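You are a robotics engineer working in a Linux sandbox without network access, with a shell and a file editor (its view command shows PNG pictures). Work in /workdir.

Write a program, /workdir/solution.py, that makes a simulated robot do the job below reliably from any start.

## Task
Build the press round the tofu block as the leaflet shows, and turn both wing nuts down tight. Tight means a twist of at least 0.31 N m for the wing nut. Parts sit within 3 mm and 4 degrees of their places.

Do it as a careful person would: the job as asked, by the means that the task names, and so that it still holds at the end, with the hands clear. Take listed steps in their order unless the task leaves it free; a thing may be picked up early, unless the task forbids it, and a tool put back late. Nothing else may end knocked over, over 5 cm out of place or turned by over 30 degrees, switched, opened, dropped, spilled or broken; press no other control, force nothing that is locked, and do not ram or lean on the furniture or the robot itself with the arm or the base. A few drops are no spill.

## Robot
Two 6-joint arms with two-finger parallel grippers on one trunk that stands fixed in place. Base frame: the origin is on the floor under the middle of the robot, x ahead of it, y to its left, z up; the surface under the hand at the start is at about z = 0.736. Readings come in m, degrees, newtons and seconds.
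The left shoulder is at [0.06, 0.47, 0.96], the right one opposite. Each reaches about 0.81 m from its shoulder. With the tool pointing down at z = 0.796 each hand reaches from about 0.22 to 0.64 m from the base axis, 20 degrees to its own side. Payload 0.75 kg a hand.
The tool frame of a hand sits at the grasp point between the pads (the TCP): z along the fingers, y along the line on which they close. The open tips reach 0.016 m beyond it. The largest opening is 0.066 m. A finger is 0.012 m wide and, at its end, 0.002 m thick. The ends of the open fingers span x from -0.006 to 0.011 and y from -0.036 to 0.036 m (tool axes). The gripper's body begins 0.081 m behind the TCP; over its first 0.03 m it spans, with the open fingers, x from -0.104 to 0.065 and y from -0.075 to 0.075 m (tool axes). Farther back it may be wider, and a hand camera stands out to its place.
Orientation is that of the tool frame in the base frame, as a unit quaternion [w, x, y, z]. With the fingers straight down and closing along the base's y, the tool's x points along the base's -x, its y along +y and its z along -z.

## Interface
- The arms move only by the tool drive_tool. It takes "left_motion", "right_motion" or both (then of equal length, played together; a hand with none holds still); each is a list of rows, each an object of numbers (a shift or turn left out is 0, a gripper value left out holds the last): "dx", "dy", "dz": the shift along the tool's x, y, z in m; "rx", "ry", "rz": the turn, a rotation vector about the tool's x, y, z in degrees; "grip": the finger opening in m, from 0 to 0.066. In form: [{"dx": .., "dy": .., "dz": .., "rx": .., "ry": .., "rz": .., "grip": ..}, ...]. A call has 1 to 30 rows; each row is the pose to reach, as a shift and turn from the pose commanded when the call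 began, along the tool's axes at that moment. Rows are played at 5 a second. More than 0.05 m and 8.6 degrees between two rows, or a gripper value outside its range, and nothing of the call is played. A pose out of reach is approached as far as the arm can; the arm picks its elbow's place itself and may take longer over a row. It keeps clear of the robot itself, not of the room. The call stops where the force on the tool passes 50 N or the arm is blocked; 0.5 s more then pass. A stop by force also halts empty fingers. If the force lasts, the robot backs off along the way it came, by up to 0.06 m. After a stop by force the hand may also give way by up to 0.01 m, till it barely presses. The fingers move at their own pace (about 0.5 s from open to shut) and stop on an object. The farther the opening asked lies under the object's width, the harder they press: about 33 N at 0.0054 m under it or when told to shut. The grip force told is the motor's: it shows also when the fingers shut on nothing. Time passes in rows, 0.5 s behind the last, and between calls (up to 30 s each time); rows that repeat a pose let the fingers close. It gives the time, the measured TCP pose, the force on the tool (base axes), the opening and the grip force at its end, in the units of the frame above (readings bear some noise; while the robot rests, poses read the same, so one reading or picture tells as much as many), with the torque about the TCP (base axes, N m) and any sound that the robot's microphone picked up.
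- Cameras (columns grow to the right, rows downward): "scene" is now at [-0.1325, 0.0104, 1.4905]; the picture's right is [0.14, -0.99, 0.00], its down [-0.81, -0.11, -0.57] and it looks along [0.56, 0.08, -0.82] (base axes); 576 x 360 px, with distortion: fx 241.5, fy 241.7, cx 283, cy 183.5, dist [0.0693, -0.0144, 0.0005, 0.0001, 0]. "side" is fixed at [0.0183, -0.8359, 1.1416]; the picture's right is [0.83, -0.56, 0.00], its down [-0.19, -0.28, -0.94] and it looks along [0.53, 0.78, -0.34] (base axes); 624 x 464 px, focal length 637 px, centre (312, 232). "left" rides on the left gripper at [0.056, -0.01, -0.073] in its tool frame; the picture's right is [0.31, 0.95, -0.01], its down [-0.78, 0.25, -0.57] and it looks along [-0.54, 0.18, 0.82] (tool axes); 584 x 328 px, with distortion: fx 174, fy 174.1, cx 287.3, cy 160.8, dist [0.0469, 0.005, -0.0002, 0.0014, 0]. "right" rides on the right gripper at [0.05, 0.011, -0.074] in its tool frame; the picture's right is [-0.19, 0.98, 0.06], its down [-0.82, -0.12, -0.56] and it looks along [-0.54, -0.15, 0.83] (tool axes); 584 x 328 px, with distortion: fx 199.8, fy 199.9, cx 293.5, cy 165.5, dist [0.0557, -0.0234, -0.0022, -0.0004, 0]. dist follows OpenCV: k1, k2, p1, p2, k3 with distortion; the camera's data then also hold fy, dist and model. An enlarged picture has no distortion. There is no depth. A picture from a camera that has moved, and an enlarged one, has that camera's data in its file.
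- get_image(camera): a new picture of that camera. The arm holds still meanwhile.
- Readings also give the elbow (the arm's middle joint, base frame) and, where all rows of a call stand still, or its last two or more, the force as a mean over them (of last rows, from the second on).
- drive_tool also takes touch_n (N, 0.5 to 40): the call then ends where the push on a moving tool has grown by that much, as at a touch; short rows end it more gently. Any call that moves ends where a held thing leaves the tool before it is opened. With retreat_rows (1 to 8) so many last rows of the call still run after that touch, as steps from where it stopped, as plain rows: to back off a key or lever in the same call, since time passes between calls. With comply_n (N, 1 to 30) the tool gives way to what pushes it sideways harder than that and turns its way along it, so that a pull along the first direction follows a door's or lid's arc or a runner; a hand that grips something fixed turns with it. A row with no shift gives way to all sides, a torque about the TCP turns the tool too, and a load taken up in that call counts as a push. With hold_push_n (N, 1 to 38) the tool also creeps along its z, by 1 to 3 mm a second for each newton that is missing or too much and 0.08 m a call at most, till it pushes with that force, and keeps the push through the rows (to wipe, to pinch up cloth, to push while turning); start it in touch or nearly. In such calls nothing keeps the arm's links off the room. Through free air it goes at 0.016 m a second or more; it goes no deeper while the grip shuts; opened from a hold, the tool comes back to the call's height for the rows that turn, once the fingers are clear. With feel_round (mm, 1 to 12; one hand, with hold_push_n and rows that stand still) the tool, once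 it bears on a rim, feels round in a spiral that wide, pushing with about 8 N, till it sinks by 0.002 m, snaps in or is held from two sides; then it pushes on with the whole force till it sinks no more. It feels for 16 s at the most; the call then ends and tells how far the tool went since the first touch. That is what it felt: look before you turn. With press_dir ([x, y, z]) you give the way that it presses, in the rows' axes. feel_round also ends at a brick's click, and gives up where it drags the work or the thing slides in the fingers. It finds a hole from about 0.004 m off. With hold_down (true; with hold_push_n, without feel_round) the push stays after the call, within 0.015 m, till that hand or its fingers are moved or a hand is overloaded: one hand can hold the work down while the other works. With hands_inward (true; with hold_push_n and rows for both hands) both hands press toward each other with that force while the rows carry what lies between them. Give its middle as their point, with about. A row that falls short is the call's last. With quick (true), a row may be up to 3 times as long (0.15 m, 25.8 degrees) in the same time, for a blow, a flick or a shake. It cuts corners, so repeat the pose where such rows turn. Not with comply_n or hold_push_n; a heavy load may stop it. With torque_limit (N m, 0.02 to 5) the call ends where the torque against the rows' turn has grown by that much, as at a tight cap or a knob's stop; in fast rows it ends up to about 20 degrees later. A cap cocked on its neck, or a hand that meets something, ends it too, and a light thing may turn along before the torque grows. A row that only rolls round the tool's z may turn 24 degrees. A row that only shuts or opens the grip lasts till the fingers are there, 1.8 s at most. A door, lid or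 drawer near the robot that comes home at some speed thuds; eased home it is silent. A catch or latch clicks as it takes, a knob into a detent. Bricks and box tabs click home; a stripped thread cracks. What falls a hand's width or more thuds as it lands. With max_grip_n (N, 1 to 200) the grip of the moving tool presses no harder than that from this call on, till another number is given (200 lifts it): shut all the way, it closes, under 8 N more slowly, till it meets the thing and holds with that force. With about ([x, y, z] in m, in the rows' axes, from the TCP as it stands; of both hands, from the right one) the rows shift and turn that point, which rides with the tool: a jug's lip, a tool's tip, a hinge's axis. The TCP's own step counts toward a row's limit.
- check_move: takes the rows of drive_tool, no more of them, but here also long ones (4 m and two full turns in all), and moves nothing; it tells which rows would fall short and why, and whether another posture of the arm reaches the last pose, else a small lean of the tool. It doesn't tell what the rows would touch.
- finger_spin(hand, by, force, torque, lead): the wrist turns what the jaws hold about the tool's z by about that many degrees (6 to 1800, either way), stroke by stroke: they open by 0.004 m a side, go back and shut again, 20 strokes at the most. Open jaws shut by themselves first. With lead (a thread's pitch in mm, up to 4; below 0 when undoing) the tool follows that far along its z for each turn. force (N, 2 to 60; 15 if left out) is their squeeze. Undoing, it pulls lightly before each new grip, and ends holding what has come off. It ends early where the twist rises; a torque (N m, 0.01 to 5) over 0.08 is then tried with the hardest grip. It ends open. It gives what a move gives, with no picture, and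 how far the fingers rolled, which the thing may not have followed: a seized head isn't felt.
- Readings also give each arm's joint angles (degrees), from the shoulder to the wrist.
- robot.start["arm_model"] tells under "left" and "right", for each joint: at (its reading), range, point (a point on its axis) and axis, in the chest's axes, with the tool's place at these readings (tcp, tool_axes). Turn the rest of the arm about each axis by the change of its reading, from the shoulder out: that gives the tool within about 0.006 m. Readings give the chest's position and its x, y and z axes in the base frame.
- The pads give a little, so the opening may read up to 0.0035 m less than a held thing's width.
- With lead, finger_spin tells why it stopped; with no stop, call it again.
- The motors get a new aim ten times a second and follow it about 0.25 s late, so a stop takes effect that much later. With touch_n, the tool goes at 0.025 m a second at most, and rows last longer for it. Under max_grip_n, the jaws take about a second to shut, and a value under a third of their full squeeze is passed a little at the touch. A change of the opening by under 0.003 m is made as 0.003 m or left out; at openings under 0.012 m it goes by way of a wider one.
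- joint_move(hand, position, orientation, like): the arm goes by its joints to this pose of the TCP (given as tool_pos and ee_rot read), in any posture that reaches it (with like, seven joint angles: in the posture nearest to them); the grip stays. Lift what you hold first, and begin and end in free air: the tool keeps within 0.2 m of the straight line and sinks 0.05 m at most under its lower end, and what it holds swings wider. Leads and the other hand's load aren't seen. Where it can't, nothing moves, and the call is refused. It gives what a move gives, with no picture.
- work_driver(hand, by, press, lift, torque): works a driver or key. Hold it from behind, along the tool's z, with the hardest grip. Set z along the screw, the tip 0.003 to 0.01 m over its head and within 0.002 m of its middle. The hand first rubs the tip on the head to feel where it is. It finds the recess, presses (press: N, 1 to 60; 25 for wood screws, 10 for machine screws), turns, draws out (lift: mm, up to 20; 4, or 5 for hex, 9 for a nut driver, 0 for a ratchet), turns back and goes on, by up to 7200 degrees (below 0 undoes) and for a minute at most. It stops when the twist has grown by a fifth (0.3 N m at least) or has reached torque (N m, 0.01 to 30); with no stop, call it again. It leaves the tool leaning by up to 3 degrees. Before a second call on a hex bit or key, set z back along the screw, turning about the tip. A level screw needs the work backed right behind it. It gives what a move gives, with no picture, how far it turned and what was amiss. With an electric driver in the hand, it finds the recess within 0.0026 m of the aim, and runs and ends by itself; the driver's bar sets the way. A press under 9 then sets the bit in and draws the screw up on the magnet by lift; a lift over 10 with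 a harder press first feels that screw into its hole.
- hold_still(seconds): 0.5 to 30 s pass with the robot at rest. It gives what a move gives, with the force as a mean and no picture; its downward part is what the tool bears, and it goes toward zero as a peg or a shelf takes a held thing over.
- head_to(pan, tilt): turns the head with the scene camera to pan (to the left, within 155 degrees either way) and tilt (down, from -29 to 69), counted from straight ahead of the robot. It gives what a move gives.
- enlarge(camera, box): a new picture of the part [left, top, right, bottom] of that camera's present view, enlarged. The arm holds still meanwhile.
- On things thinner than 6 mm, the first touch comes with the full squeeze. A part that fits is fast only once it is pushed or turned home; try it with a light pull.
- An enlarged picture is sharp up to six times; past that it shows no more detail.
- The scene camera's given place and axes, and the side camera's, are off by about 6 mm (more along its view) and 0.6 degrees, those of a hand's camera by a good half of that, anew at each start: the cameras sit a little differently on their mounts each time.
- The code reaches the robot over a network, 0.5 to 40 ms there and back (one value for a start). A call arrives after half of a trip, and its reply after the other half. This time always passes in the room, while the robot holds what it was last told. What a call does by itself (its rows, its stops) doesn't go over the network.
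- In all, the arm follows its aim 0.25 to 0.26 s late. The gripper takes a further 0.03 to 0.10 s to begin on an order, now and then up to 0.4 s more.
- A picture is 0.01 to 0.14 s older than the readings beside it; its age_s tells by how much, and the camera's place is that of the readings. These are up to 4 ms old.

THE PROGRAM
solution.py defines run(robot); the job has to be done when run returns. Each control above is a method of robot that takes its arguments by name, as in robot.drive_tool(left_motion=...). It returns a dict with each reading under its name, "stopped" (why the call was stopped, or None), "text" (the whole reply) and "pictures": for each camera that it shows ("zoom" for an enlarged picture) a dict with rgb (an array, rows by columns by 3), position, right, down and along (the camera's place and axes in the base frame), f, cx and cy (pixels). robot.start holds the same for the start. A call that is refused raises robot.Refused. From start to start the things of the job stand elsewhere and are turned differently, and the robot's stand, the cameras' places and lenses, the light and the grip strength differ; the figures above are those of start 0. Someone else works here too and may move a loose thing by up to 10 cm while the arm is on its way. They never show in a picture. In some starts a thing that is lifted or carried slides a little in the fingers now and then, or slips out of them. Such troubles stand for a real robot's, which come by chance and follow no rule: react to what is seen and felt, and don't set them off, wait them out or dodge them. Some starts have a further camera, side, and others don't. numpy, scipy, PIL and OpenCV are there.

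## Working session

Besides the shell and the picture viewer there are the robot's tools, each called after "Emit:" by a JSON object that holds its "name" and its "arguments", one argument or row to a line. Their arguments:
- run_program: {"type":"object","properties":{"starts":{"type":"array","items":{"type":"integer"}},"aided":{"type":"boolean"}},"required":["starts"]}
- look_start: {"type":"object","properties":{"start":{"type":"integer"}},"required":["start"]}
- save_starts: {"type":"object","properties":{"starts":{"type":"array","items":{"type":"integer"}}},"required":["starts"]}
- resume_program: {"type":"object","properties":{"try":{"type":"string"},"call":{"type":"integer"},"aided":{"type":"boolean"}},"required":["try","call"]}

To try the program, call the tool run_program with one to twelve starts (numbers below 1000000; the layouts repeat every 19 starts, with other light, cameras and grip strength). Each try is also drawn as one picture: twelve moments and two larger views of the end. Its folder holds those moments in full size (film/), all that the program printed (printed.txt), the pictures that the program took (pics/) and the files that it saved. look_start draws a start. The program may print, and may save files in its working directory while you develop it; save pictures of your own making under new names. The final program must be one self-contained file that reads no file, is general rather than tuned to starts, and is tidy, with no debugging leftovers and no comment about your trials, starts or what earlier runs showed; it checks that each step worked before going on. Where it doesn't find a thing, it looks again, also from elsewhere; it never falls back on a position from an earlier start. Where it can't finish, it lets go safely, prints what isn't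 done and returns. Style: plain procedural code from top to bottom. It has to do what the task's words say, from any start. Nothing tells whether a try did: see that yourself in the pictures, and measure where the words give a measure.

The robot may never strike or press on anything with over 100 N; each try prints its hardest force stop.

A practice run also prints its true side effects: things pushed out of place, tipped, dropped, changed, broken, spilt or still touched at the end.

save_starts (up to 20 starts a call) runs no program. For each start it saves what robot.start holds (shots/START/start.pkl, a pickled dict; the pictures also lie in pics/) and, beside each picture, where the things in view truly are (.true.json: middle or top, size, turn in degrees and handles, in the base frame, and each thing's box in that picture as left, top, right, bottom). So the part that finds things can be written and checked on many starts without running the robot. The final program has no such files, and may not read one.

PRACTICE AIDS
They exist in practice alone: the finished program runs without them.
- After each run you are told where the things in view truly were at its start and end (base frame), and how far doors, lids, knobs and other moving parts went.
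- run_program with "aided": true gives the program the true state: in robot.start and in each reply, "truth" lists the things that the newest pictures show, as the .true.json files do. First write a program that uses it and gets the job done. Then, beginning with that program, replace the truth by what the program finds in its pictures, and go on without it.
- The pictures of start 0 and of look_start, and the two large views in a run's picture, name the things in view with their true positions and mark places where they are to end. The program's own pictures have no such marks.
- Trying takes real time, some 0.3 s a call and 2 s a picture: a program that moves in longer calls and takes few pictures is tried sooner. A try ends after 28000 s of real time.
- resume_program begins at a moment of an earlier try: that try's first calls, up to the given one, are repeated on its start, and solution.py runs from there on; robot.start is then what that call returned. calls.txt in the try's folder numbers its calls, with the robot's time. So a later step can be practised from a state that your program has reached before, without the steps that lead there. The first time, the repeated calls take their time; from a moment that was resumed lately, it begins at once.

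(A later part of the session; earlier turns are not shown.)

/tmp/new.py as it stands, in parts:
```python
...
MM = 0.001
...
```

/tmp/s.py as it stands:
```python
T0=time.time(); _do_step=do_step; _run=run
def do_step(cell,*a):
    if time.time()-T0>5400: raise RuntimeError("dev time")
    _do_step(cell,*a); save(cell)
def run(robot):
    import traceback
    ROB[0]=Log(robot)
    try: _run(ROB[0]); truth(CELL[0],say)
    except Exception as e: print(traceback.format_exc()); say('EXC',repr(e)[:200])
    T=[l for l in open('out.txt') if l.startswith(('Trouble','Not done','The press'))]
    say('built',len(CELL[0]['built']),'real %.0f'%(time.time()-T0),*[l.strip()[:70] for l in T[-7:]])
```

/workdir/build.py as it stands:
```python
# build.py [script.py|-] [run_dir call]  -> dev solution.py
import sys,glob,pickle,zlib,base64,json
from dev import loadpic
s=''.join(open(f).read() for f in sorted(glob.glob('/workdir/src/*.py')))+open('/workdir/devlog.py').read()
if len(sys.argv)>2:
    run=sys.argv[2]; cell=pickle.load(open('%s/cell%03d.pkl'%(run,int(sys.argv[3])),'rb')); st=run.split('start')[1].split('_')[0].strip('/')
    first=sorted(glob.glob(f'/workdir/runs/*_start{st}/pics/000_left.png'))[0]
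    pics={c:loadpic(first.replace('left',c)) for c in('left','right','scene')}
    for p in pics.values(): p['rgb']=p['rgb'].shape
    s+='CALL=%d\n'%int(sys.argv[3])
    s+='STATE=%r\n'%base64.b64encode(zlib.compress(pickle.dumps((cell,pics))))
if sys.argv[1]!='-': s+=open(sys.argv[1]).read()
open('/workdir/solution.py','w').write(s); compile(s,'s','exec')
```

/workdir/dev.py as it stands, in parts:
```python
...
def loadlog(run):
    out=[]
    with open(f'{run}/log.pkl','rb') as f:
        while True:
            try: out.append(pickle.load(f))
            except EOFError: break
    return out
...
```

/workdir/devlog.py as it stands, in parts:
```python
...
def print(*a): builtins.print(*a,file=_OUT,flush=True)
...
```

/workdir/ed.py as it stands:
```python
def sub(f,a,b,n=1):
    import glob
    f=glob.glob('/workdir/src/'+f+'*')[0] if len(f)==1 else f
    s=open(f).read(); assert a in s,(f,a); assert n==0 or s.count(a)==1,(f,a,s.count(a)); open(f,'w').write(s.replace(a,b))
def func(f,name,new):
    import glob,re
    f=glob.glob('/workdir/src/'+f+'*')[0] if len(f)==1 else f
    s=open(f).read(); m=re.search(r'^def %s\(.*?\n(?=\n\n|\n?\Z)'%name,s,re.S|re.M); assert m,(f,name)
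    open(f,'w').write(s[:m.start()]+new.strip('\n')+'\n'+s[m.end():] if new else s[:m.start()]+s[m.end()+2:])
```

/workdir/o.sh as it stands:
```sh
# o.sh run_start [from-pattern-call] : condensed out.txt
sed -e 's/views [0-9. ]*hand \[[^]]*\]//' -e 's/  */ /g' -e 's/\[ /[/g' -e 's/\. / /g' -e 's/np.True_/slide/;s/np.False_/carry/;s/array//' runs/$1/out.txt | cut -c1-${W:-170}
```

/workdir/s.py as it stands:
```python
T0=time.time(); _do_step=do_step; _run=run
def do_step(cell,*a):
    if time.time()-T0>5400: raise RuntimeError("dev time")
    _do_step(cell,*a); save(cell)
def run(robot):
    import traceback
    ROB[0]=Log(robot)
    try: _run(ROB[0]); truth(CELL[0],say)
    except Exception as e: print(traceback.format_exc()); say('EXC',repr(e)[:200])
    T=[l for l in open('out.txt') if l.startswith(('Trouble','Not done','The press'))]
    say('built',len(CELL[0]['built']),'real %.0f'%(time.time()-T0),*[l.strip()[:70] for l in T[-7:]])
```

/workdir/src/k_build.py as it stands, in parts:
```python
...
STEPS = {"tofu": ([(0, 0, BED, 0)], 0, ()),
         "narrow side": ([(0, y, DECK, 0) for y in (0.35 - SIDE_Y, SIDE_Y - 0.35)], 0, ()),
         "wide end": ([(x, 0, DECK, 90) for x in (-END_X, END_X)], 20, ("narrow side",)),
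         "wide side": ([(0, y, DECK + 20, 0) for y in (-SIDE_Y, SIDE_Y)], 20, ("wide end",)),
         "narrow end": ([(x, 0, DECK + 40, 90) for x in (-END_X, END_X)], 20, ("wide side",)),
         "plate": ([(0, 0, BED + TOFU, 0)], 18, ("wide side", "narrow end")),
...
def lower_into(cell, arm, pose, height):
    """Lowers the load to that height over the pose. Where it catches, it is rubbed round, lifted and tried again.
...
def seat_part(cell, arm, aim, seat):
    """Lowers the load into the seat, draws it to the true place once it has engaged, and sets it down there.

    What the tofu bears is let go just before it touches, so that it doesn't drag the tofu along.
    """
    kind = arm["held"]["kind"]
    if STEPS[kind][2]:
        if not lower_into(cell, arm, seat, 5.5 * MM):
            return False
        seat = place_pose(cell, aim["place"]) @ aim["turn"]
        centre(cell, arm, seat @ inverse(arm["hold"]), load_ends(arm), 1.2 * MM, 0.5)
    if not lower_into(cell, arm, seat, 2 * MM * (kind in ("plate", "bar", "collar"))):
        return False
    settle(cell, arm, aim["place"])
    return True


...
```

```bash
cd /workdir && export PYTHONPATH=$PYTHONPATH:/workdir && grep -n "DECK" src/b_shapes.py | head -3; cat > /tmp/t.py <<'E'
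from dev import *
import sys,re
np.set_printoptions(suppress=True,precision=1,linewidth=200)
for run in sorted(glob.glob('runs/043_*')):
    lines=open(run+'/out.txt').read().split('\n'); L={r['n']:r for n,kw,r in loadlog(run)}; out=[]
    def off(n,side):
        T=L[n].get('truth') or []; b=[t for t in T if t['name']=='press base']
        if not b: return
        b=b[0]; a=(b['yaw']+90)*np.pi/180; R=np.array([[np.cos(a),np.sin(a)],[-np.sin(a),np.cos(a)]])
        P=[(t['name'][0],R@(np.array(t['centre'])-b['centre'])[:2]*1e3,(np.array(t['foot_top_z'])-b['foot_top_z'][0])*1e3) for t in T if t['name'] in('wide end board','narrow side board') and abs(t['centre'][1]-b['centre'][1])<.1]
        w=[p for p in P if p[0]=='w' and p[1][1]*side>0]; ns=[p[1][0] for p in P if p[0]=='n']
        if w and len(ns)==2: return np.r_[w[0][1][0]-np.mean(ns),w[0][2]]
    for i,l in enumerate(lines):
        m=re.match(r'\s+\[(\d+)\]',l)
        if m: n=int(m[1])
        if l.startswith('PLAN'): arm=l.split()[4] if len(l.split())>4 else ''
        if l.startswith('   aim'): n0=n; side=-np.sign(float(l.split('(')[1].split(',')[0]))
        if 'PLACED wide end' in l:
            O=np.array([o for o in (off(k,side) for k in range(n0+5,n-4)) if o is not None]); e=off(n,side)
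            if len(O): out.append('%s hi %.1f mid %.1f low %.1f (h%.0f) after %s |'%(arm[0],O[(O[:,1]>42)&(O[:,1]<50),0].mean(),O[(O[:,1]>31)&(O[:,1]<42),0].mean(),O[-1,0],O[-1,2]-O[-1,1],e))
    print(run[-3:],*out)
E
python /tmp/t.py 2>/dev/null
```

```text
8:DECK, BED, ROD_X, ROD_TOP = 22, 26, 103, 138
155:    add_block(shapes["base"], 244, 136, 4, DECK, 2.0, WOOD)
156:    add_block(shapes["base"], 120, 57, DECK, BED, 0.3, WOOD, 0.5)
193 r hi nan mid nan low -0.2 (h41) after [-0.2 22.  63. ] |
194 r hi nan mid nan low -0.0 (h42) after [-0.5 23.  65. ] |
195 r hi nan mid nan low -0.5 (h40) after [-0.5 23.  63. ] |
196 r hi nan mid nan low -0.0 (h40) after [-0. 22. 62.] |
197 r hi nan mid nan low 0.1 (h42) after [ 0.1 23.  65. ] |
198 r hi nan mid nan low -0.5 (h40) after [-0.5 22.  62. ] |
209 r hi nan mid nan low -0.0 (h41) after [-0. 23. 64.] |
210 r hi nan mid nan low 0.5 (h43) after [ 1. 24. 67.] |
211 r hi nan mid nan low 0.5 (h39) after [ 0.5 21.  60. ] |
212 r hi nan mid nan low 0.8 (h41) after [ 0.8 22.  63. ] |
213 r hi nan mid nan low -1.0 (h42) after [-0.5 23.  65. ] |
214 r hi nan mid nan low -0.7 (h40) after [-0.7 23.  63. ] |
```

```bash
cd /workdir && export PYTHONPATH=$PYTHONPATH:/workdir && sed -i 's/side=-np.sign/side=np.sign/' /tmp/t.py; python /tmp/t.py 2>/dev/null
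```

```text
193 r hi 0.2 mid -0.5 low -0.7 (h44) after [ 0.3 22.  63. ] | r hi 0.7 mid 0.4 low 0.2 (h42) after [ 0.2 22.  63. ] |
194 r hi 1.0 mid -1.1 low 0.5 (h43) after [ 0.5 23.  65. ] | r hi 0.5 mid 1.1 low 1.0 (h43) after [ 0.5 23.  65. ] |
195 r hi -0.0 mid -0.4 low 0.5 (h42) after [-0.5 23.  63. ] | r hi -1.0 mid -0.9 low -0.5 (h44) after [ 0.5 23.  63. ] |
196 r hi 0.8 mid 0.5 low -0.0 (h41) after [ 1. 22. 62.] | r hi -0.0 mid -0.1 low -0.0 (h43) after [-0. 22. 62.] |
197 r hi -1.2 mid -1.3 low 0.1 (h44) after [-0.4 23.  65. ] | r hi -0.7 mid -0.7 low -0.1 (h42) after [-0.1 23.  65. ] |
198 r hi 0.5 mid -0.3 low 1.0 (h41) after [-0. 22. 62.] | r hi -0.0 mid 0.4 low 0.5 (h42) after [ 0.5 22.  62. ] |
209 r hi 1.1 mid 1.4 low 1.0 (h44) after [ 1. 23. 64.] | r hi 0.5 mid 0.2 low -0.0 (h42) after [-1. 23. 64.] |
210 r hi -0.7 mid -0.9 low -0.5 (h46) after [-0.5 24.  67. ] | r hi -1.1 mid -1.0 low -0.5 (h43) after [ 0. 24. 67.] |
211 r hi 1.6 mid 2.4 low 0.5 (h41) after [ 0.5 21.  60. ] | r hi nan mid -1.2 low -0.5 (h39) after [ 0.5 21.  60. ] |
212 r hi 0.7 mid -0.2 low 0.8 (h43) after [ 0.3 22.  63. ] | r hi 0.4 mid 0.0 low 0.2 (h44) after [ 0.2 22.  63. ] |
213 r hi -1.1 mid -1.1 low 0.5 (h44) after [-0. 23. 65.] | r hi 1.4 mid 0.8 low -0.0 (h43) after [ 0.5 23.  65. ] |
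214 r hi 0.3 mid -1.0 low -0.2 (h42) after [-0.7 23.  63. ] | r hi 0.3 mid 0.2 low -0.3 (h44) after [ 0.7 23.  63. ] |
```

```bash
cd /workdir && export PYTHONPATH=$PYTHONPATH:/workdir && cat > /tmp/e.py <<'E'
from ed import *
sub('k','''    if not lower_into(cell, arm, seat, 2 * MM * (kind in ("plate", "bar", "collar"))):
        return False
''','''    if not lower_into(cell, arm, seat, 2 * MM if kind in ("plate", "bar", "collar") else 1.2 * MM * len(STEPS[kind][2])):
        return False
''')
sub('k','''    What the tofu bears is let go just before it touches, so that it doesn't drag the tofu along.
''','''    A board in its notches and what the tofu bears are let go just before they touch, so that they drag nothing along.
''')
E
python /tmp/e.py; for r in 197 198; do echo == $r; W=150 ./o.sh 043_start$r | grep -B14 -A8 -E "^Trouble: the .* (sits badly|has shifted)" | grep -v -E "checkpoint|centre|sink" | head -40; done
```

```text
== 197
 PLACED narrow end [0.9 0.5 0.2 0.2 -0 -0.4]
 TRUE yaw -88.0 t 0.0 ns 0.3 ns 0.3 we 0.7 we 0.7 ws 0.6 ws 0.6 ne 1.0
 INSPECT t 0.99 [0.1 0.1 -0.4] ns 0.99 [-0.2 -0 0.5] ns 0.95 [0.2 -0.3 0.2] wd 0.99 [1.2 -0.4 -0.5] wd 0.99 [-0.6 0 -0.3] wd 0.99 [0.3 0.1 0.5] wd 1.0
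PLAN narrow end 1.4 right at [0 0 11.] tilt -42 lean 7 w12 o38 
 [698] look narrow end m 0.98/59 moved [-0.2 -0 0 0 0 -0 ]
 pick miss [0.8 -0.4 1 -0.6 0.2 -0.1] opening 11.2 of 12.43990371791727
 [708] look narrow end m 0.95/84 moved [-1 0.8 1.5 -0.4 -1.1 -0 ]
Trouble: the narrow end sits badly in the fingers.
 [712] look narrow end m 0.93/84 moved [-0.1 0.2 0.3 -0.2 -0.2 0.1]
 spot 1.2026142762058194 True [555 -350 0.] [169.5 0 0 ]
 [715] look narrow end m 0.93/82 moved [-0 0 -0 -0 0 0.1]
== 198
 PLACED wide side [-0.8 -0.8 0.5 0.3 1.6 0.6]
 TRUE yaw -90.0 t 1.0 ns 1.7 ns 1.2 we 1.0 we 1.4 ws 1.4
 INSPECT t 1.00 [-0 -0.5 0.1] ns 0.88 [0.9 -1.1 0.4] ns 0.96 [0.2 -1.1 -0 ] wd 0.96 [0.9 -1 0 ] wd 0.91 [-0.3 -0.4 0.2] wd 0.99 [0.5 -1 0.5]
PLAN wide side 1.0 left at [0 0 30.] tilt -24 lean -7 w12 o38 
 [402] look wide side m 0.98/204 moved [-0.1 0.2 0 0 0 -0.1]
 pick miss [0.5 -0.4 1.7 -0.4 -0.2 0.2] opening 11.799999999999999 of 11.996631835456173
 [414] look wide side m 0.97/156 moved [-0.3 -0.6 0.4 0.1 3.3 -1.7]
Trouble: the wide side sits badly in the fingers.
 [418] look wide side m 0.97/162 moved [0 0.1 0 0.1 -0.2 0.2]
 spot 0.5085758614111202 True [630 225 -0.] [91.1 0 0 ]
 [421] look wide side m 0.97/161 moved [-0 0 -0 -0.1 -0 0.2]
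--
 opened 46.8
 [808] look collar m 0.93/141 moved [-0.8 0.9 -0 0.1 0.7 0.1]
 PLACED collar [-0.9 0.1 1 0.5 0.6 0 ]
 TRUE yaw -90.0 t 1.0 ns 0.4 ns 0.4 we 0.0 we 0.0 ws 0.0 ws 0.0 ne 0.0 ne 1.0 p 1.0 b 1.0 c 1.0 c 1.0
 INSPECT t 0.00 [-0.5 -0.4 -0.1] ns 0.94 [-0.9 0.8 -0.5] ns 0.93 [-0.6 -0.5 -0.3] wd 0.97 [-0.4 0.3 0.4] wd 1.00 [-0.4 0.8 0.7] wd 0.92 [-0.5 0.3 -0.1
PLAN nut 1.1 right at [0 3 9.] tilt 0 lean 0 w42 o66 
 [817] look nut m 0.96/211 moved [-0 -0.2 0 0 0 -0.6]
Trouble: the nut has shifted.
 review dish 0.98 [-2 -0.6 -0.3]
 near nut 0.94/255 [658.3 -444 9.9] [98.1 0 0 ]
 [834] NEAR nut [659.8 -445.7 745.9] True
 INSPECT t 0.00 [-0.5 -0.4 -0.1] ns 0.88 [-0.8 0.7 -0.5] ns 0.91 [-0.5 -0.6 -0.3] wd 0.97 [-0.4 0.2 0.4] wd 1.00 [-0.4 0.8 0.6] wd 0.92 [-0.5 0.3 -0.1
PLAN nut 1.4 right at [0 3 8.] tilt -0 lean -12 w42 o66 (slide, ([-28.3, -6 , 0 , 0 , 0 , 30 ]))
 [842] look nut m 0.97/231 moved [0.3 0 0 0 0 -0 ]
```

```bash
cd /workdir && export PYTHONPATH=$PYTHONPATH:/workdir && python build.py s.py && python lint.py solution.py
```

```text
UNDEFINED STATE in new_cell
UNUSED begin
```

Emit:
{"name": "run_program", "arguments": {
  "starts": [215,216,217,228,229,230,231,232,233,234,235,236],
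  "aided": true
}}

```text
start 215: the program ran to its end; ended at 2065 s after 1418 calls; force stops 0; side effects: none; picture: runs/044_start215/film.png
truly, at the start (base frame, m): press base middle [0.492, -0.068, 0.813], turned -80.0 degrees; tofu block middle [0.644, -0.077, 0.768], turned 92.0 degrees; narrow side board middle [0.442, 0.191, 0.754], turned -94.0 degrees; narrow side board middle [0.483, 0.218, 0.754], turned -99.0 degrees; wide end board middle [0.514, -0.218, 0.764], turned 3.0 degrees; wide end board middle [0.474, -0.263, 0.764], turned -23.0 degrees; wide side board middle [0.57, 0.241, 0.764], turned -98.0 degrees; wide side board middle [0.63, 0.201, 0.764], turned -87.0 degrees; narrow end board middle [0.511, -0.34, 0.754], turned -13.0 degrees; narrow end board middle [0.5, -0.404, 0.754], turned -3.0 degrees; pressing plate middle [0.638, -0.274, 0.761], turned -71.0 degrees; cross bar middle [0.699, 0.21, 0.753], turned -80.0 degrees; press collar middle [0.499, 0.366, 0.749], turned -82.0 degrees; press collar middle [0.57, 0.376, 0.749], turned -82.0 degrees; wing nut middle [0.647, -0.468, 0.754], turned -97.0 degrees; wing nut middle [0.575, -0.435, 0.754], turned -98.0 degrees
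truly, at the end (base frame, m): press base middle [0.348, -0.029, 0.813], turned -91.0 degrees; tofu block middle [0.349, -0.029, 0.79], turned 89.0 degrees; narrow side board middle [0.382, -0.03, 0.776], turned -91.0 degrees; narrow side board middle [0.312, -0.029, 0.776], turned -91.0 degrees; wide end board middle [0.348, 0.037, 0.786], turned -1.0 degrees; wide end board middle [0.346, -0.096, 0.786], turned -1.0 degrees; wide side board middle [0.312, -0.029, 0.806], turned -91.0 degrees; wide side board middle [0.382, -0.029, 0.806], turned -91.0 degrees; narrow end board middle [0.348, 0.038, 0.816], turned -1.0 degrees; narrow end board middle [0.346, -0.096, 0.816], turned -1.0 degrees; pressing plate middle [0.348, -0.029, 0.827], turned 89.0 degrees; cross bar middle [0.348, -0.028, 0.853], turned -91.0 degrees; press collar middle [0.349, 0.075, 0.867], turned -137.0 degrees; press collar middle [0.347, -0.132, 0.867], turned 156.0 degrees; wing nut middle [0.349, 0.074, 0.882], turned -94.0 degrees; wing nut middle [0.346, -0.132, 0.882], turned -94.0 degrees
   TRUE yaw -91.0 t 1.0 ns 0.7 ns 1.5 we 1.5 we 0.8 ws 1.2 ws 1.1 ne 1.2 ne 0.8 p 0.1 b 1.0 c 1.4 c 0.8 n 0.8 n 0.3
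built 15 real 2336 The press is built and both nuts are tight.

start 216: the program ran to its end; ended at 2282 s after 1600 calls; force stops 0; side effects: none; picture: runs/044_start216/film.png
truly, at the start (base frame, m): press base middle [0.473, -0.073, 0.821], turned -100.0 degrees; tofu block middle [0.612, -0.112, 0.774], turned 95.0 degrees; narrow side board middle [0.436, 0.186, 0.76], turned -99.0 degrees; narrow side board middle [0.495, 0.2, 0.76], turned -97.0 degrees; wide end board middle [0.421, -0.241, 0.77], turned 6.0 degrees; wide end board middle [0.402, -0.306, 0.77], turned 1.0 degrees; wide side board middle [0.592, 0.159, 0.77], turned -87.0 degrees; wide side board middle [0.641, 0.218, 0.77], turned -103.0 degrees; narrow end board middle [0.526, -0.349, 0.76], turned -6.0 degrees; narrow end board middle [0.473, -0.385, 0.76], turned -18.0 degrees; pressing plate middle [0.634, -0.302, 0.767], turned -76.0 degrees; cross bar middle [0.701, 0.199, 0.759], turned -99.0 degrees; press collar middle [0.472, 0.353, 0.755], turned -101.0 degrees; press collar middle [0.57, 0.356, 0.755], turned -139.0 degrees; wing nut middle [0.587, -0.478, 0.76], turned -12.0 degrees; wing nut middle [0.644, -0.465, 0.76], turned -103.0 degrees
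truly, at the end (base frame, m): press base middle [0.354, -0.031, 0.821], turned -96.0 degrees; tofu block middle [0.354, -0.031, 0.797], turned 85.0 degrees; narrow side board middle [0.39, -0.035, 0.782], turned -96.0 degrees; narrow side board middle [0.317, -0.029, 0.782], turned -95.0 degrees; wide end board middle [0.36, 0.037, 0.793], turned 174.0 degrees; wide end board middle [0.347, -0.101, 0.793], turned 175.0 degrees; wide side board middle [0.389, -0.036, 0.814], turned -96.0 degrees; wide side board middle [0.317, -0.029, 0.814], turned -96.0 degrees; narrow end board middle [0.36, 0.037, 0.824], turned -6.0 degrees; narrow end board middle [0.346, -0.101, 0.824], turned -5.0 degrees; pressing plate middle [0.354, -0.031, 0.835], turned -96.0 degrees; cross bar middle [0.355, -0.032, 0.862], turned -96.0 degrees; press collar middle [0.343, -0.137, 0.876], turned -62.0 degrees; press collar middle [0.365, 0.075, 0.876], turned 164.0 degrees; wing nut middle [0.344, -0.137, 0.892], turned -66.0 degrees; wing nut middle [0.365, 0.075, 0.892], turned -85.0 degrees
   TRUE yaw -96.0 t 0.1 ns 0.4 ns 2.2 we 1.6 we 1.0 ws 1.7 ws 2.1 ne 1.8 ne 1.5 p 0.6 b 1.5 c 0.3 c 0.3 n 1.2 n 0.5
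built 15 real 2666 Trouble: stopped in row 7 (left hand): the held thing left the tool; t The press is built and both nuts are tight.

start 217: the program ran to its end; ended at 2326 s after 1647 calls; force stops 0; side effects: none; picture: runs/044_start217/film.png
truly, at the start (base frame, m): press base middle [0.545, -0.009, 0.8], turned -105.0 degrees; tofu block middle [0.671, -0.089, 0.755], turned -92.0 degrees; narrow side board middle [0.426, 0.132, 0.741], turned -86.0 degrees; narrow side board middle [0.527, 0.234, 0.741], turned -97.0 degrees; wide end board middle [0.505, -0.188, 0.751], turned 21.0 degrees; wide end board middle [0.496, -0.27, 0.751], turned 41.0 degrees; wide side board middle [0.581, 0.231, 0.751], turned -101.0 degrees; wide side board middle [0.636, 0.224, 0.751], turned -90.0 degrees; narrow end board middle [0.509, -0.355, 0.741], turned -15.0 degrees; narrow end board middle [0.551, -0.439, 0.741], turned -6.0 degrees; pressing plate middle [0.676, -0.277, 0.748], turned -48.0 degrees; cross bar middle [0.702, 0.211, 0.74], turned -84.0 degrees; press collar middle [0.571, 0.357, 0.736], turned -44.0 degrees; press collar middle [0.524, 0.392, 0.736], turned -72.0 degrees; wing nut middle [0.727, -0.431, 0.741], turned -76.0 degrees; wing nut middle [0.655, -0.441, 0.741], turned -82.0 degrees
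truly, at the end (base frame, m): press base middle [0.338, -0.027, 0.8], turned -103.0 degrees; tofu block middle [0.339, -0.027, 0.777], turned -104.0 degrees; narrow side board middle [0.304, -0.018, 0.763], turned 77.0 degrees; narrow side board middle [0.373, -0.034, 0.763], turned 77.0 degrees; wide end board middle [0.354, 0.039, 0.773], turned -13.0 degrees; wide end board middle [0.323, -0.092, 0.773], turned 167.0 degrees; wide side board middle [0.304, -0.018, 0.793], turned -103.0 degrees; wide side board middle [0.373, -0.034, 0.793], turned -103.0 degrees; narrow end board middle [0.324, -0.092, 0.803], turned -13.0 degrees; narrow end board middle [0.354, 0.04, 0.803], turned -13.0 degrees; pressing plate middle [0.339, -0.027, 0.814], turned -104.0 degrees; cross bar middle [0.337, -0.026, 0.84], turned -103.0 degrees; press collar middle [0.363, 0.074, 0.854], turned 23.0 degrees; press collar middle [0.314, -0.127, 0.854], turned 158.0 degrees; wing nut middle [0.362, 0.073, 0.869], turned -134.0 degrees; wing nut middle [0.314, -0.128, 0.869], turned -154.0 degrees
   TRUE yaw -103.0 t 1.0 ns 1.2 ns 1.4 we 1.1 we 0.4 ws 1.1 ws 1.2 ne 1.1 ne 1.9 p 1.0 b 1.4 c 1.9 c 0.9 n 0.9 n 1.0
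built 15 real 2738 The press is built and both nuts are tight.

start 228: the program ran to its end; ended at 2130 s after 1463 calls; force stops 0; side effects: none; picture: runs/044_start228/film.png
truly, at the start (base frame, m): press base middle [0.459, -0.061, 0.808], turned -88.0 degrees; tofu block middle [0.627, -0.06, 0.761], turned 99.0 degrees; narrow side board middle [0.411, 0.181, 0.747], turned -97.0 degrees; narrow side board middle [0.48, 0.214, 0.747], turned -110.0 degrees; wide end board middle [0.433, -0.247, 0.757], turned 7.0 degrees; wide end board middle [0.39, -0.29, 0.757], turned -25.0 degrees; wide side board middle [0.57, 0.168, 0.757], turned -94.0 degrees; wide side board middle [0.616, 0.169, 0.757], turned -90.0 degrees; narrow end board middle [0.426, -0.342, 0.747], turned 5.0 degrees; narrow end board middle [0.474, -0.399, 0.747], turned -6.0 degrees; pressing plate middle [0.624, -0.236, 0.754], turned -63.0 degrees; cross bar middle [0.69, 0.232, 0.746], turned -107.0 degrees; press collar middle [0.517, 0.362, 0.742], turned -59.0 degrees; press collar middle [0.544, 0.313, 0.742], turned -84.0 degrees; wing nut middle [0.487, -0.465, 0.747], turned -88.0 degrees; wing nut middle [0.627, -0.422, 0.747], turned -55.0 degrees
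truly, at the end (base frame, m): press base middle [0.349, -0.041, 0.808], turned -91.0 degrees; tofu block middle [0.349, -0.04, 0.784], turned 89.0 degrees; narrow side board middle [0.313, -0.041, 0.769], turned 89.0 degrees; narrow side board middle [0.385, -0.042, 0.769], turned -91.0 degrees; wide end board middle [0.348, -0.11, 0.78], turned -1.0 degrees; wide end board middle [0.35, 0.028, 0.78], turned -1.0 degrees; wide side board middle [0.313, -0.041, 0.8], turned -91.0 degrees; wide side board middle [0.385, -0.042, 0.8], turned -91.0 degrees; narrow end board middle [0.347, -0.111, 0.811], turned -1.0 degrees; narrow end board middle [0.35, 0.028, 0.811], turned -1.0 degrees; pressing plate middle [0.349, -0.041, 0.822], turned -91.0 degrees; cross bar middle [0.349, -0.04, 0.849], turned -90.0 degrees; press collar middle [0.35, 0.066, 0.863], turned -57.0 degrees; press collar middle [0.348, -0.148, 0.863], turned -62.0 degrees; wing nut middle [0.348, -0.147, 0.879], turned -98.0 degrees; wing nut middle [0.351, 0.066, 0.879], turned -87.0 degrees
   TRUE yaw -91.0 t 1.0 ns 0.8 ns 0.6 we 0.4 we 0.4 ws 1.0 ws 0.9 ne 1.3 ne 0.3 p 0.1 b 1.0 c 1.4 c 1.4 n 0.9 n 1.1
built 15 real 2490 The press is built and both nuts are tight.

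start 229: the program ran to its end; ended at 2263 s after 1560 calls; force stops 0; side effects: none; picture: runs/044_start229/film.png
truly, at the start (base frame, m): press base middle [0.482, -0.063, 0.817], turned -102.0 degrees; tofu block middle [0.67, -0.082, 0.772], turned 102.0 degrees; narrow side board middle [0.345, 0.085, 0.758], turned -112.0 degrees; narrow side board middle [0.5, 0.198, 0.758], turned -123.0 degrees; wide end board middle [0.496, -0.244, 0.768], turned 11.0 degrees; wide end board middle [0.547, -0.292, 0.768], turned 1.0 degrees; wide side board middle [0.587, 0.204, 0.768], turned -108.0 degrees; wide side board middle [0.632, 0.187, 0.768], turned -102.0 degrees; narrow end board middle [0.496, -0.335, 0.758], turned 11.0 degrees; narrow end board middle [0.402, -0.384, 0.758], turned 6.0 degrees; pressing plate middle [0.695, -0.327, 0.765], turned -108.0 degrees; cross bar middle [0.68, 0.207, 0.757], turned -100.0 degrees; press collar middle [0.454, 0.212, 0.753], turned -69.0 degrees; press collar middle [0.558, 0.311, 0.753], turned -79.0 degrees; wing nut middle [0.484, -0.433, 0.758], turned -32.0 degrees; wing nut middle [0.623, -0.403, 0.758], turned -76.0 degrees
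truly, at the end (base frame, m): press base middle [0.339, -0.025, 0.817], turned -95.0 degrees; tofu block middle [0.339, -0.026, 0.794], turned 85.0 degrees; narrow side board middle [0.374, -0.028, 0.78], turned -96.0 degrees; narrow side board middle [0.304, -0.022, 0.78], turned -96.0 degrees; wide end board middle [0.346, 0.042, 0.79], turned 175.0 degrees; wide end board middle [0.332, -0.091, 0.79], turned 175.0 degrees; wide side board middle [0.304, -0.021, 0.81], turned -96.0 degrees; wide side board middle [0.374, -0.028, 0.81], turned -96.0 degrees; narrow end board middle [0.346, 0.042, 0.82], turned -5.0 degrees; narrow end board middle [0.333, -0.092, 0.82], turned -5.0 degrees; pressing plate middle [0.339, -0.027, 0.831], turned -95.0 degrees; cross bar middle [0.339, -0.026, 0.857], turned -95.0 degrees; press collar middle [0.33, -0.128, 0.871], turned 26.0 degrees; press collar middle [0.349, 0.077, 0.871], turned -3.0 degrees; wing nut middle [0.33, -0.127, 0.886], turned -68.0 degrees; wing nut middle [0.349, 0.078, 0.886], turned -70.0 degrees
   TRUE yaw -95.0 t 1.0 ns 0.4 ns 0.4 we 1.2 we 1.4 ws 1.0 ws 0.1 ne 1.2 ne 0.3 p 2.0 b 1.0 c 0.3 c 1.2 n 0.7 n 1.1
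built 15 real 2657 The press is built and both nuts are tight.

start 230: the program ran to its end; ended at 2202 s after 1571 calls; force stops 0; side effects: none; picture: runs/044_start230/film.png
truly, at the start (base frame, m): press base middle [0.456, -0.023, 0.799], turned -90.0 degrees; tofu block middle [0.61, -0.089, 0.756], turned 83.0 degrees; narrow side board middle [0.397, 0.241, 0.743], turned -80.0 degrees; narrow side board middle [0.499, 0.255, 0.743], turned -100.0 degrees; wide end board middle [0.379, -0.238, 0.752], turned -19.0 degrees; wide end board middle [0.491, -0.262, 0.752], turned 12.0 degrees; wide side board middle [0.57, 0.228, 0.752], turned -77.0 degrees; wide side board middle [0.633, 0.193, 0.752], turned -93.0 degrees; narrow end board middle [0.497, -0.348, 0.743], turned -9.0 degrees; narrow end board middle [0.37, -0.39, 0.743], turned 21.0 degrees; pressing plate middle [0.618, -0.271, 0.749], turned -92.0 degrees; cross bar middle [0.667, 0.14, 0.742], turned -96.0 degrees; press collar middle [0.486, 0.398, 0.738], turned -73.0 degrees; press collar middle [0.675, 0.36, 0.738], turned -86.0 degrees; wing nut middle [0.47, -0.447, 0.743], turned -65.0 degrees; wing nut middle [0.753, -0.348, 0.743], turned -31.0 degrees
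truly, at the end (base frame, m): press base middle [0.344, -0.03, 0.799], turned -92.0 degrees; tofu block middle [0.343, -0.03, 0.777], turned 88.0 degrees; narrow side board middle [0.311, -0.029, 0.764], turned 89.0 degrees; narrow side board middle [0.378, -0.031, 0.764], turned 89.0 degrees; wide end board middle [0.342, -0.094, 0.773], turned -2.0 degrees; wide end board middle [0.346, 0.035, 0.773], turned -2.0 degrees; wide side board middle [0.311, -0.029, 0.793], turned -92.0 degrees; wide side board middle [0.378, -0.031, 0.793], turned -92.0 degrees; narrow end board middle [0.346, 0.034, 0.802], turned -2.0 degrees; narrow end board middle [0.343, -0.094, 0.802], turned -2.0 degrees; pressing plate middle [0.345, -0.029, 0.813], turned -92.0 degrees; cross bar middle [0.344, -0.03, 0.838], turned -92.0 degrees; press collar middle [0.347, 0.07, 0.851], turned -140.0 degrees; press collar middle [0.342, -0.128, 0.851], turned -92.0 degrees; wing nut middle [0.341, -0.129, 0.866], turned -119.0 degrees; wing nut middle [0.347, 0.07, 0.866], turned -127.0 degrees
   TRUE yaw -92.0 t 1.0 ns 0.4 ns 0.7 we 0.6 we 0.6 ws 0.8 ws 0.6 ne 0.6 ne 1.4 p 1.5 b 0.3 c 1.2 c 1.9 n 0.5 n 1.0
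built 15 real 2524 Trouble: stopped in row 5 (right hand): the held thing left the tool;  Trouble: stopped in row 9 (left hand): the held thing left the tool; t Trouble: the collar is not where it was. The press is built and both nuts are tight.

start 231: the program ran to its end; ended at 2123 s after 1454 calls; force stops 0; side effects: none; picture: runs/044_start231/film.png
truly, at the start (base frame, m): press base middle [0.497, 0.027, 0.818], turned -94.0 degrees; tofu block middle [0.661, 0.044, 0.772], turned -98.0 degrees; narrow side board middle [0.38, 0.29, 0.758], turned -133.0 degrees; narrow side board middle [0.496, 0.26, 0.758], turned -65.0 degrees; wide end board middle [0.472, -0.18, 0.768], turned 16.0 degrees; wide end board middle [0.542, -0.22, 0.768], turned 3.0 degrees; wide side board middle [0.551, 0.288, 0.768], turned -78.0 degrees; wide side board middle [0.599, 0.251, 0.768], turned -86.0 degrees; narrow end board middle [0.521, -0.27, 0.758], turned 18.0 degrees; narrow end board middle [0.445, -0.324, 0.758], turned -7.0 degrees; pressing plate middle [0.708, -0.196, 0.765], turned -101.0 degrees; cross bar middle [0.687, 0.328, 0.757], turned -98.0 degrees; press collar middle [0.531, 0.491, 0.753], turned -78.0 degrees; press collar middle [0.447, 0.453, 0.753], turned -108.0 degrees; wing nut middle [0.562, -0.353, 0.758], turned -30.0 degrees; wing nut middle [0.69, -0.345, 0.758], turned -39.0 degrees
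truly, at the end (base frame, m): press base middle [0.349, -0.031, 0.818], turned -90.0 degrees; tofu block middle [0.349, -0.03, 0.795], turned -91.0 degrees; narrow side board middle [0.384, -0.032, 0.78], turned -90.0 degrees; narrow side board middle [0.312, -0.031, 0.78], turned -90.0 degrees; wide end board middle [0.348, -0.1, 0.791], turned 0.0 degrees; wide end board middle [0.349, 0.038, 0.791], turned 0.0 degrees; wide side board middle [0.312, -0.03, 0.811], turned -90.0 degrees; wide side board middle [0.384, -0.031, 0.811], turned -90.0 degrees; narrow end board middle [0.348, 0.038, 0.821], turned 0.0 degrees; narrow end board middle [0.348, -0.1, 0.821], turned -1.0 degrees; pressing plate middle [0.348, -0.03, 0.833], turned -90.0 degrees; cross bar middle [0.348, -0.03, 0.859], turned -90.0 degrees; press collar middle [0.35, 0.076, 0.874], turned -43.0 degrees; press collar middle [0.348, -0.136, 0.874], turned 64.0 degrees; wing nut middle [0.348, -0.137, 0.889], turned 140.0 degrees; wing nut middle [0.349, 0.075, 0.889], turned -179.0 degrees
   TRUE yaw -90.0 t 1.2 ns 1.3 ns 1.5 we 1.2 we 0.6 ws 1.5 ws 1.0 ne 1.2 ne 1.2 p 1.6 b 1.6 c 1.6 c 1.3 n 1.1 n 0.5
built 15 real 2420 Trouble: the dish has shifted. The press is built and both nuts are tight.

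start 232: the program ran to its end; ended at 2155 s after 1405 calls; force stops 0; side effects: none; picture: runs/044_start232/film.png
truly, at the start (base frame, m): press base middle [0.491, -0.061, 0.813], turned -93.0 degrees; tofu block middle [0.642, -0.031, 0.765], turned 88.0 degrees; narrow side board middle [0.466, 0.24, 0.751], turned -112.0 degrees; narrow side board middle [0.513, 0.211, 0.751], turned -95.0 degrees; wide end board middle [0.564, -0.236, 0.761], turned 4.0 degrees; wide end board middle [0.568, -0.28, 0.761], turned 6.0 degrees; wide side board middle [0.568, 0.262, 0.761], turned -84.0 degrees; wide side board middle [0.631, 0.193, 0.761], turned -78.0 degrees; narrow end board middle [0.552, -0.323, 0.751], turned -2.0 degrees; narrow end board middle [0.489, -0.382, 0.751], turned -48.0 degrees; pressing plate middle [0.738, -0.262, 0.758], turned -89.0 degrees; cross bar middle [0.687, 0.246, 0.75], turned -89.0 degrees; press collar middle [0.643, 0.396, 0.745], turned -65.0 degrees; press collar middle [0.485, 0.42, 0.745], turned -80.0 degrees; wing nut middle [0.57, -0.41, 0.751], turned -38.0 degrees; wing nut middle [0.671, -0.285, 0.751], turned -39.0 degrees
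truly, at the end (base frame, m): press base middle [0.35, -0.028, 0.813], turned -97.0 degrees; tofu block middle [0.349, -0.027, 0.788], turned 83.0 degrees; narrow side board middle [0.314, -0.023, 0.774], turned 83.0 degrees; narrow side board middle [0.387, -0.032, 0.774], turned -97.0 degrees; wide end board middle [0.342, -0.098, 0.784], turned 173.0 degrees; wide end board middle [0.358, 0.042, 0.784], turned -7.0 degrees; wide side board middle [0.313, -0.023, 0.805], turned -97.0 degrees; wide side board middle [0.387, -0.032, 0.805], turned -97.0 degrees; narrow end board middle [0.359, 0.043, 0.816], turned -7.0 degrees; narrow end board middle [0.342, -0.098, 0.816], turned -7.0 degrees; pressing plate middle [0.351, -0.028, 0.827], turned -98.0 degrees; cross bar middle [0.35, -0.028, 0.854], turned -98.0 degrees; press collar middle [0.336, -0.136, 0.869], turned 152.0 degrees; press collar middle [0.365, 0.08, 0.869], turned -145.0 degrees; wing nut middle [0.336, -0.136, 0.885], turned -170.0 degrees; wing nut middle [0.364, 0.08, 0.885], turned -171.0 degrees
   TRUE yaw -97.0 t 1.5 ns 0.6 ns 1.0 we 0.6 we 0.6 ws 0.7 ws 0.7 ne 1.2 ne 1.0 p 1.1 b 0.1 c 1.0 c 1.9 n 1.1 n 1.1
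built 15 real 2506 The press is built and both nuts are tight.

start 233: the program ran to its end; ended at 2299 s after 1600 calls; force stops 0; side effects: none; picture: runs/044_start233/film.png
truly, at the start (base frame, m): press base middle [0.457, -0.027, 0.807], turned -102.0 degrees; tofu block middle [0.629, -0.054, 0.761], turned 79.0 degrees; narrow side board middle [0.449, 0.251, 0.748], turned -90.0 degrees; narrow side board middle [0.5, 0.235, 0.748], turned -97.0 degrees; wide end board middle [0.418, -0.238, 0.758], turned 8.0 degrees; wide end board middle [0.562, -0.21, 0.758], turned 35.0 degrees; wide side board middle [0.564, 0.235, 0.758], turned -93.0 degrees; wide side board middle [0.617, 0.264, 0.758], turned -96.0 degrees; narrow end board middle [0.62, -0.274, 0.748], turned 52.0 degrees; narrow end board middle [0.435, -0.309, 0.748], turned -41.0 degrees; pressing plate middle [0.719, -0.206, 0.755], turned -66.0 degrees; cross bar middle [0.676, 0.197, 0.747], turned -92.0 degrees; press collar middle [0.629, 0.376, 0.742], turned -103.0 degrees; press collar middle [0.526, 0.378, 0.742], turned -56.0 degrees; wing nut middle [0.55, -0.43, 0.748], turned -32.0 degrees; wing nut middle [0.763, -0.367, 0.748], turned -60.0 degrees
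truly, at the end (base frame, m): press base middle [0.348, -0.031, 0.807], turned -93.0 degrees; tofu block middle [0.348, -0.031, 0.784], turned 87.0 degrees; narrow side board middle [0.313, -0.03, 0.77], turned 87.0 degrees; narrow side board middle [0.383, -0.033, 0.77], turned -93.0 degrees; wide end board middle [0.345, -0.099, 0.78], turned -3.0 degrees; wide end board middle [0.352, 0.036, 0.78], turned -3.0 degrees; wide side board middle [0.313, -0.03, 0.8], turned -93.0 degrees; wide side board middle [0.383, -0.033, 0.8], turned -93.0 degrees; narrow end board middle [0.345, -0.099, 0.81], turned 177.0 degrees; narrow end board middle [0.352, 0.036, 0.81], turned 178.0 degrees; pressing plate middle [0.348, -0.032, 0.821], turned -93.0 degrees; cross bar middle [0.348, -0.033, 0.848], turned -92.0 degrees; press collar middle [0.343, -0.135, 0.862], turned -109.0 degrees; press collar middle [0.353, 0.073, 0.862], turned -100.0 degrees; wing nut middle [0.343, -0.136, 0.877], turned -137.0 degrees; wing nut middle [0.353, 0.073, 0.877], turned -147.0 degrees
   TRUE yaw -93.0 t 0.7 ns 1.1 ns 0.8 we 1.0 we 1.1 ws 1.1 ws 0.7 ne 0.8 ne 0.8 p 1.1 b 2.0 c 0.9 c 0.9 n 1.4 n 0.9
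built 15 real 2634 Trouble: stopped in row 9 (right hand): the held thing left the tool;  The press is built and both nuts are tight.

start 234: the program ran to its end; ended at 2100 s after 1510 calls; force stops 0; side effects: none; picture: runs/044_start234/film.png
truly, at the start (base frame, m): press base middle [0.492, -0.068, 0.813], turned -80.0 degrees; tofu block middle [0.644, -0.077, 0.768], turned 92.0 degrees; narrow side board middle [0.442, 0.191, 0.754], turned -94.0 degrees; narrow side board middle [0.483, 0.218, 0.754], turned -99.0 degrees; wide end board middle [0.514, -0.218, 0.764], turned 3.0 degrees; wide end board middle [0.474, -0.263, 0.764], turned -23.0 degrees; wide side board middle [0.57, 0.241, 0.764], turned -98.0 degrees; wide side board middle [0.63, 0.201, 0.764], turned -87.0 degrees; narrow end board middle [0.511, -0.34, 0.754], turned -13.0 degrees; narrow end board middle [0.5, -0.404, 0.754], turned -3.0 degrees; pressing plate middle [0.638, -0.274, 0.761], turned -71.0 degrees; cross bar middle [0.699, 0.21, 0.753], turned -80.0 degrees; press collar middle [0.499, 0.366, 0.749], turned -82.0 degrees; press collar middle [0.57, 0.376, 0.749], turned -82.0 degrees; wing nut middle [0.647, -0.468, 0.754], turned -97.0 degrees; wing nut middle [0.575, -0.435, 0.754], turned -98.0 degrees
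truly, at the end (base frame, m): press base middle [0.343, -0.033, 0.813], turned -91.0 degrees; tofu block middle [0.344, -0.033, 0.79], turned 89.0 degrees; narrow side board middle [0.378, -0.034, 0.776], turned -91.0 degrees; narrow side board middle [0.308, -0.033, 0.776], turned -91.0 degrees; wide end board middle [0.344, 0.033, 0.786], turned -1.0 degrees; wide end board middle [0.342, -0.1, 0.786], turned -1.0 degrees; wide side board middle [0.308, -0.033, 0.806], turned -91.0 degrees; wide side board middle [0.378, -0.033, 0.806], turned -91.0 degrees; narrow end board middle [0.343, 0.034, 0.816], turned -1.0 degrees; narrow end board middle [0.342, -0.1, 0.816], turned 0.0 degrees; pressing plate middle [0.343, -0.034, 0.827], turned 89.0 degrees; cross bar middle [0.343, -0.033, 0.853], turned -90.0 degrees; press collar middle [0.342, -0.135, 0.867], turned 96.0 degrees; press collar middle [0.344, 0.069, 0.867], turned -78.0 degrees; wing nut middle [0.344, 0.069, 0.882], turned -139.0 degrees; wing nut middle [0.342, -0.136, 0.882], turned 46.0 degrees
   TRUE yaw -91.0 t 1.0 ns 0.7 ns 0.8 we 0.6 we 0.5 ws 0.7 ws 0.7 ne 1.3 ne 0.6 p 1.1 b 0.6 c 1.1 c 1.1 n 1.2 n 1.3
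built 15 real 2464 Trouble: the wide side sits badly in the fingers. The press is built and both nuts are tight.

start 235: the program ran to its end; ended at 2275 s after 1626 calls; force stops 0; side effects: none; picture: runs/044_start235/film.png
truly, at the start (base frame, m): press base middle [0.473, -0.073, 0.821], turned -100.0 degrees; tofu block middle [0.612, -0.112, 0.774], turned 95.0 degrees; narrow side board middle [0.436, 0.186, 0.76], turned -99.0 degrees; narrow side board middle [0.495, 0.2, 0.76], turned -97.0 degrees; wide end board middle [0.421, -0.241, 0.77], turned 6.0 degrees; wide end board middle [0.402, -0.306, 0.77], turned 1.0 degrees; wide side board middle [0.592, 0.159, 0.77], turned -87.0 degrees; wide side board middle [0.641, 0.218, 0.77], turned -103.0 degrees; narrow end board middle [0.526, -0.349, 0.76], turned -6.0 degrees; narrow end board middle [0.473, -0.385, 0.76], turned -18.0 degrees; pressing plate middle [0.634, -0.302, 0.767], turned -76.0 degrees; cross bar middle [0.701, 0.199, 0.759], turned -99.0 degrees; press collar middle [0.472, 0.353, 0.755], turned -101.0 degrees; press collar middle [0.57, 0.356, 0.755], turned -139.0 degrees; wing nut middle [0.587, -0.478, 0.76], turned -12.0 degrees; wing nut middle [0.644, -0.465, 0.76], turned -103.0 degrees
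truly, at the end (base frame, m): press base middle [0.347, -0.033, 0.821], turned -93.0 degrees; tofu block middle [0.347, -0.034, 0.796], turned 88.0 degrees; narrow side board middle [0.311, -0.032, 0.782], turned -92.0 degrees; narrow side board middle [0.384, -0.035, 0.782], turned 88.0 degrees; wide end board middle [0.351, 0.036, 0.793], turned 178.0 degrees; wide end board middle [0.345, -0.103, 0.793], turned -2.0 degrees; wide side board middle [0.312, -0.032, 0.814], turned -92.0 degrees; wide side board middle [0.384, -0.035, 0.814], turned -92.0 degrees; narrow end board middle [0.351, 0.036, 0.824], turned -2.0 degrees; narrow end board middle [0.345, -0.103, 0.824], turned -2.0 degrees; pressing plate middle [0.346, -0.032, 0.834], turned -92.0 degrees; cross bar middle [0.347, -0.032, 0.861], turned -93.0 degrees; press collar middle [0.352, 0.074, 0.875], turned -47.0 degrees; press collar middle [0.342, -0.139, 0.875], turned 115.0 degrees; wing nut middle [0.342, -0.139, 0.891], turned 11.0 degrees; wing nut middle [0.351, 0.074, 0.891], turned 10.0 degrees
   TRUE yaw -93.0 t 1.0 ns 0.9 ns 1.1 we 0.6 we 1.7 ws 1.6 ws 0.8 ne 0.9 ne 1.8 p 2.1 b 2.1 c 1.7 c 1.9 n 2.2 n !(-0.1 -1.6 -2.0 0)
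built 15 real 2744 The press is built and both nuts are tight.

start 236: the program ran to its end; ended at 2199 s after 1536 calls; force stops 0; side effects: none; picture: runs/044_start236/film.png
truly, at the start (base frame, m): press base middle [0.545, -0.009, 0.8], turned -105.0 degrees; tofu block middle [0.671, -0.089, 0.755], turned -92.0 degrees; narrow side board middle [0.426, 0.132, 0.741], turned -86.0 degrees; narrow side board middle [0.527, 0.234, 0.741], turned -97.0 degrees; wide end board middle [0.505, -0.188, 0.751], turned 21.0 degrees; wide end board middle [0.496, -0.27, 0.751], turned 41.0 degrees; wide side board middle [0.581, 0.231, 0.751], turned -101.0 degrees; wide side board middle [0.636, 0.224, 0.751], turned -90.0 degrees; narrow end board middle [0.509, -0.355, 0.741], turned -15.0 degrees; narrow end board middle [0.551, -0.439, 0.741], turned -6.0 degrees; pressing plate middle [0.676, -0.277, 0.748], turned -48.0 degrees; cross bar middle [0.702, 0.211, 0.74], turned -84.0 degrees; press collar middle [0.571, 0.357, 0.736], turned -44.0 degrees; press collar middle [0.524, 0.392, 0.736], turned -72.0 degrees; wing nut middle [0.727, -0.431, 0.741], turned -76.0 degrees; wing nut middle [0.655, -0.441, 0.741], turned -82.0 degrees
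truly, at the end (base frame, m): press base middle [0.349, -0.028, 0.8], turned -98.0 degrees; tofu block middle [0.35, -0.027, 0.777], turned -98.0 degrees; narrow side board middle [0.384, -0.033, 0.763], turned -98.0 degrees; narrow side board middle [0.315, -0.022, 0.763], turned -98.0 degrees; wide end board middle [0.359, 0.039, 0.773], turned -9.0 degrees; wide end board middle [0.339, -0.094, 0.773], turned 171.0 degrees; wide side board middle [0.314, -0.023, 0.793], turned -98.0 degrees; wide side board middle [0.384, -0.033, 0.793], turned -98.0 degrees; narrow end board middle [0.34, -0.094, 0.803], turned -9.0 degrees; narrow end board middle [0.359, 0.039, 0.803], turned -9.0 degrees; pressing plate middle [0.35, -0.028, 0.814], turned 81.0 degrees; cross bar middle [0.35, -0.027, 0.84], turned -98.0 degrees; press collar middle [0.335, -0.13, 0.854], turned -159.0 degrees; press collar middle [0.364, 0.074, 0.854], turned -69.0 degrees; wing nut middle [0.364, 0.075, 0.869], turned 49.0 degrees; wing nut middle [0.334, -0.13, 0.869], turned -142.0 degrees
   TRUE yaw -98.0 t 1.4 ns 0.7 ns 1.2 we 0.9 we 0.8 ws 0.4 ws 0.4 ne 0.5 ne 0.9 p 1.0 b 1.4 c 0.3 c 0.7 n 1.2 n 0.7
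built 15 real 2579 The press is built and both nuts are tight.
```

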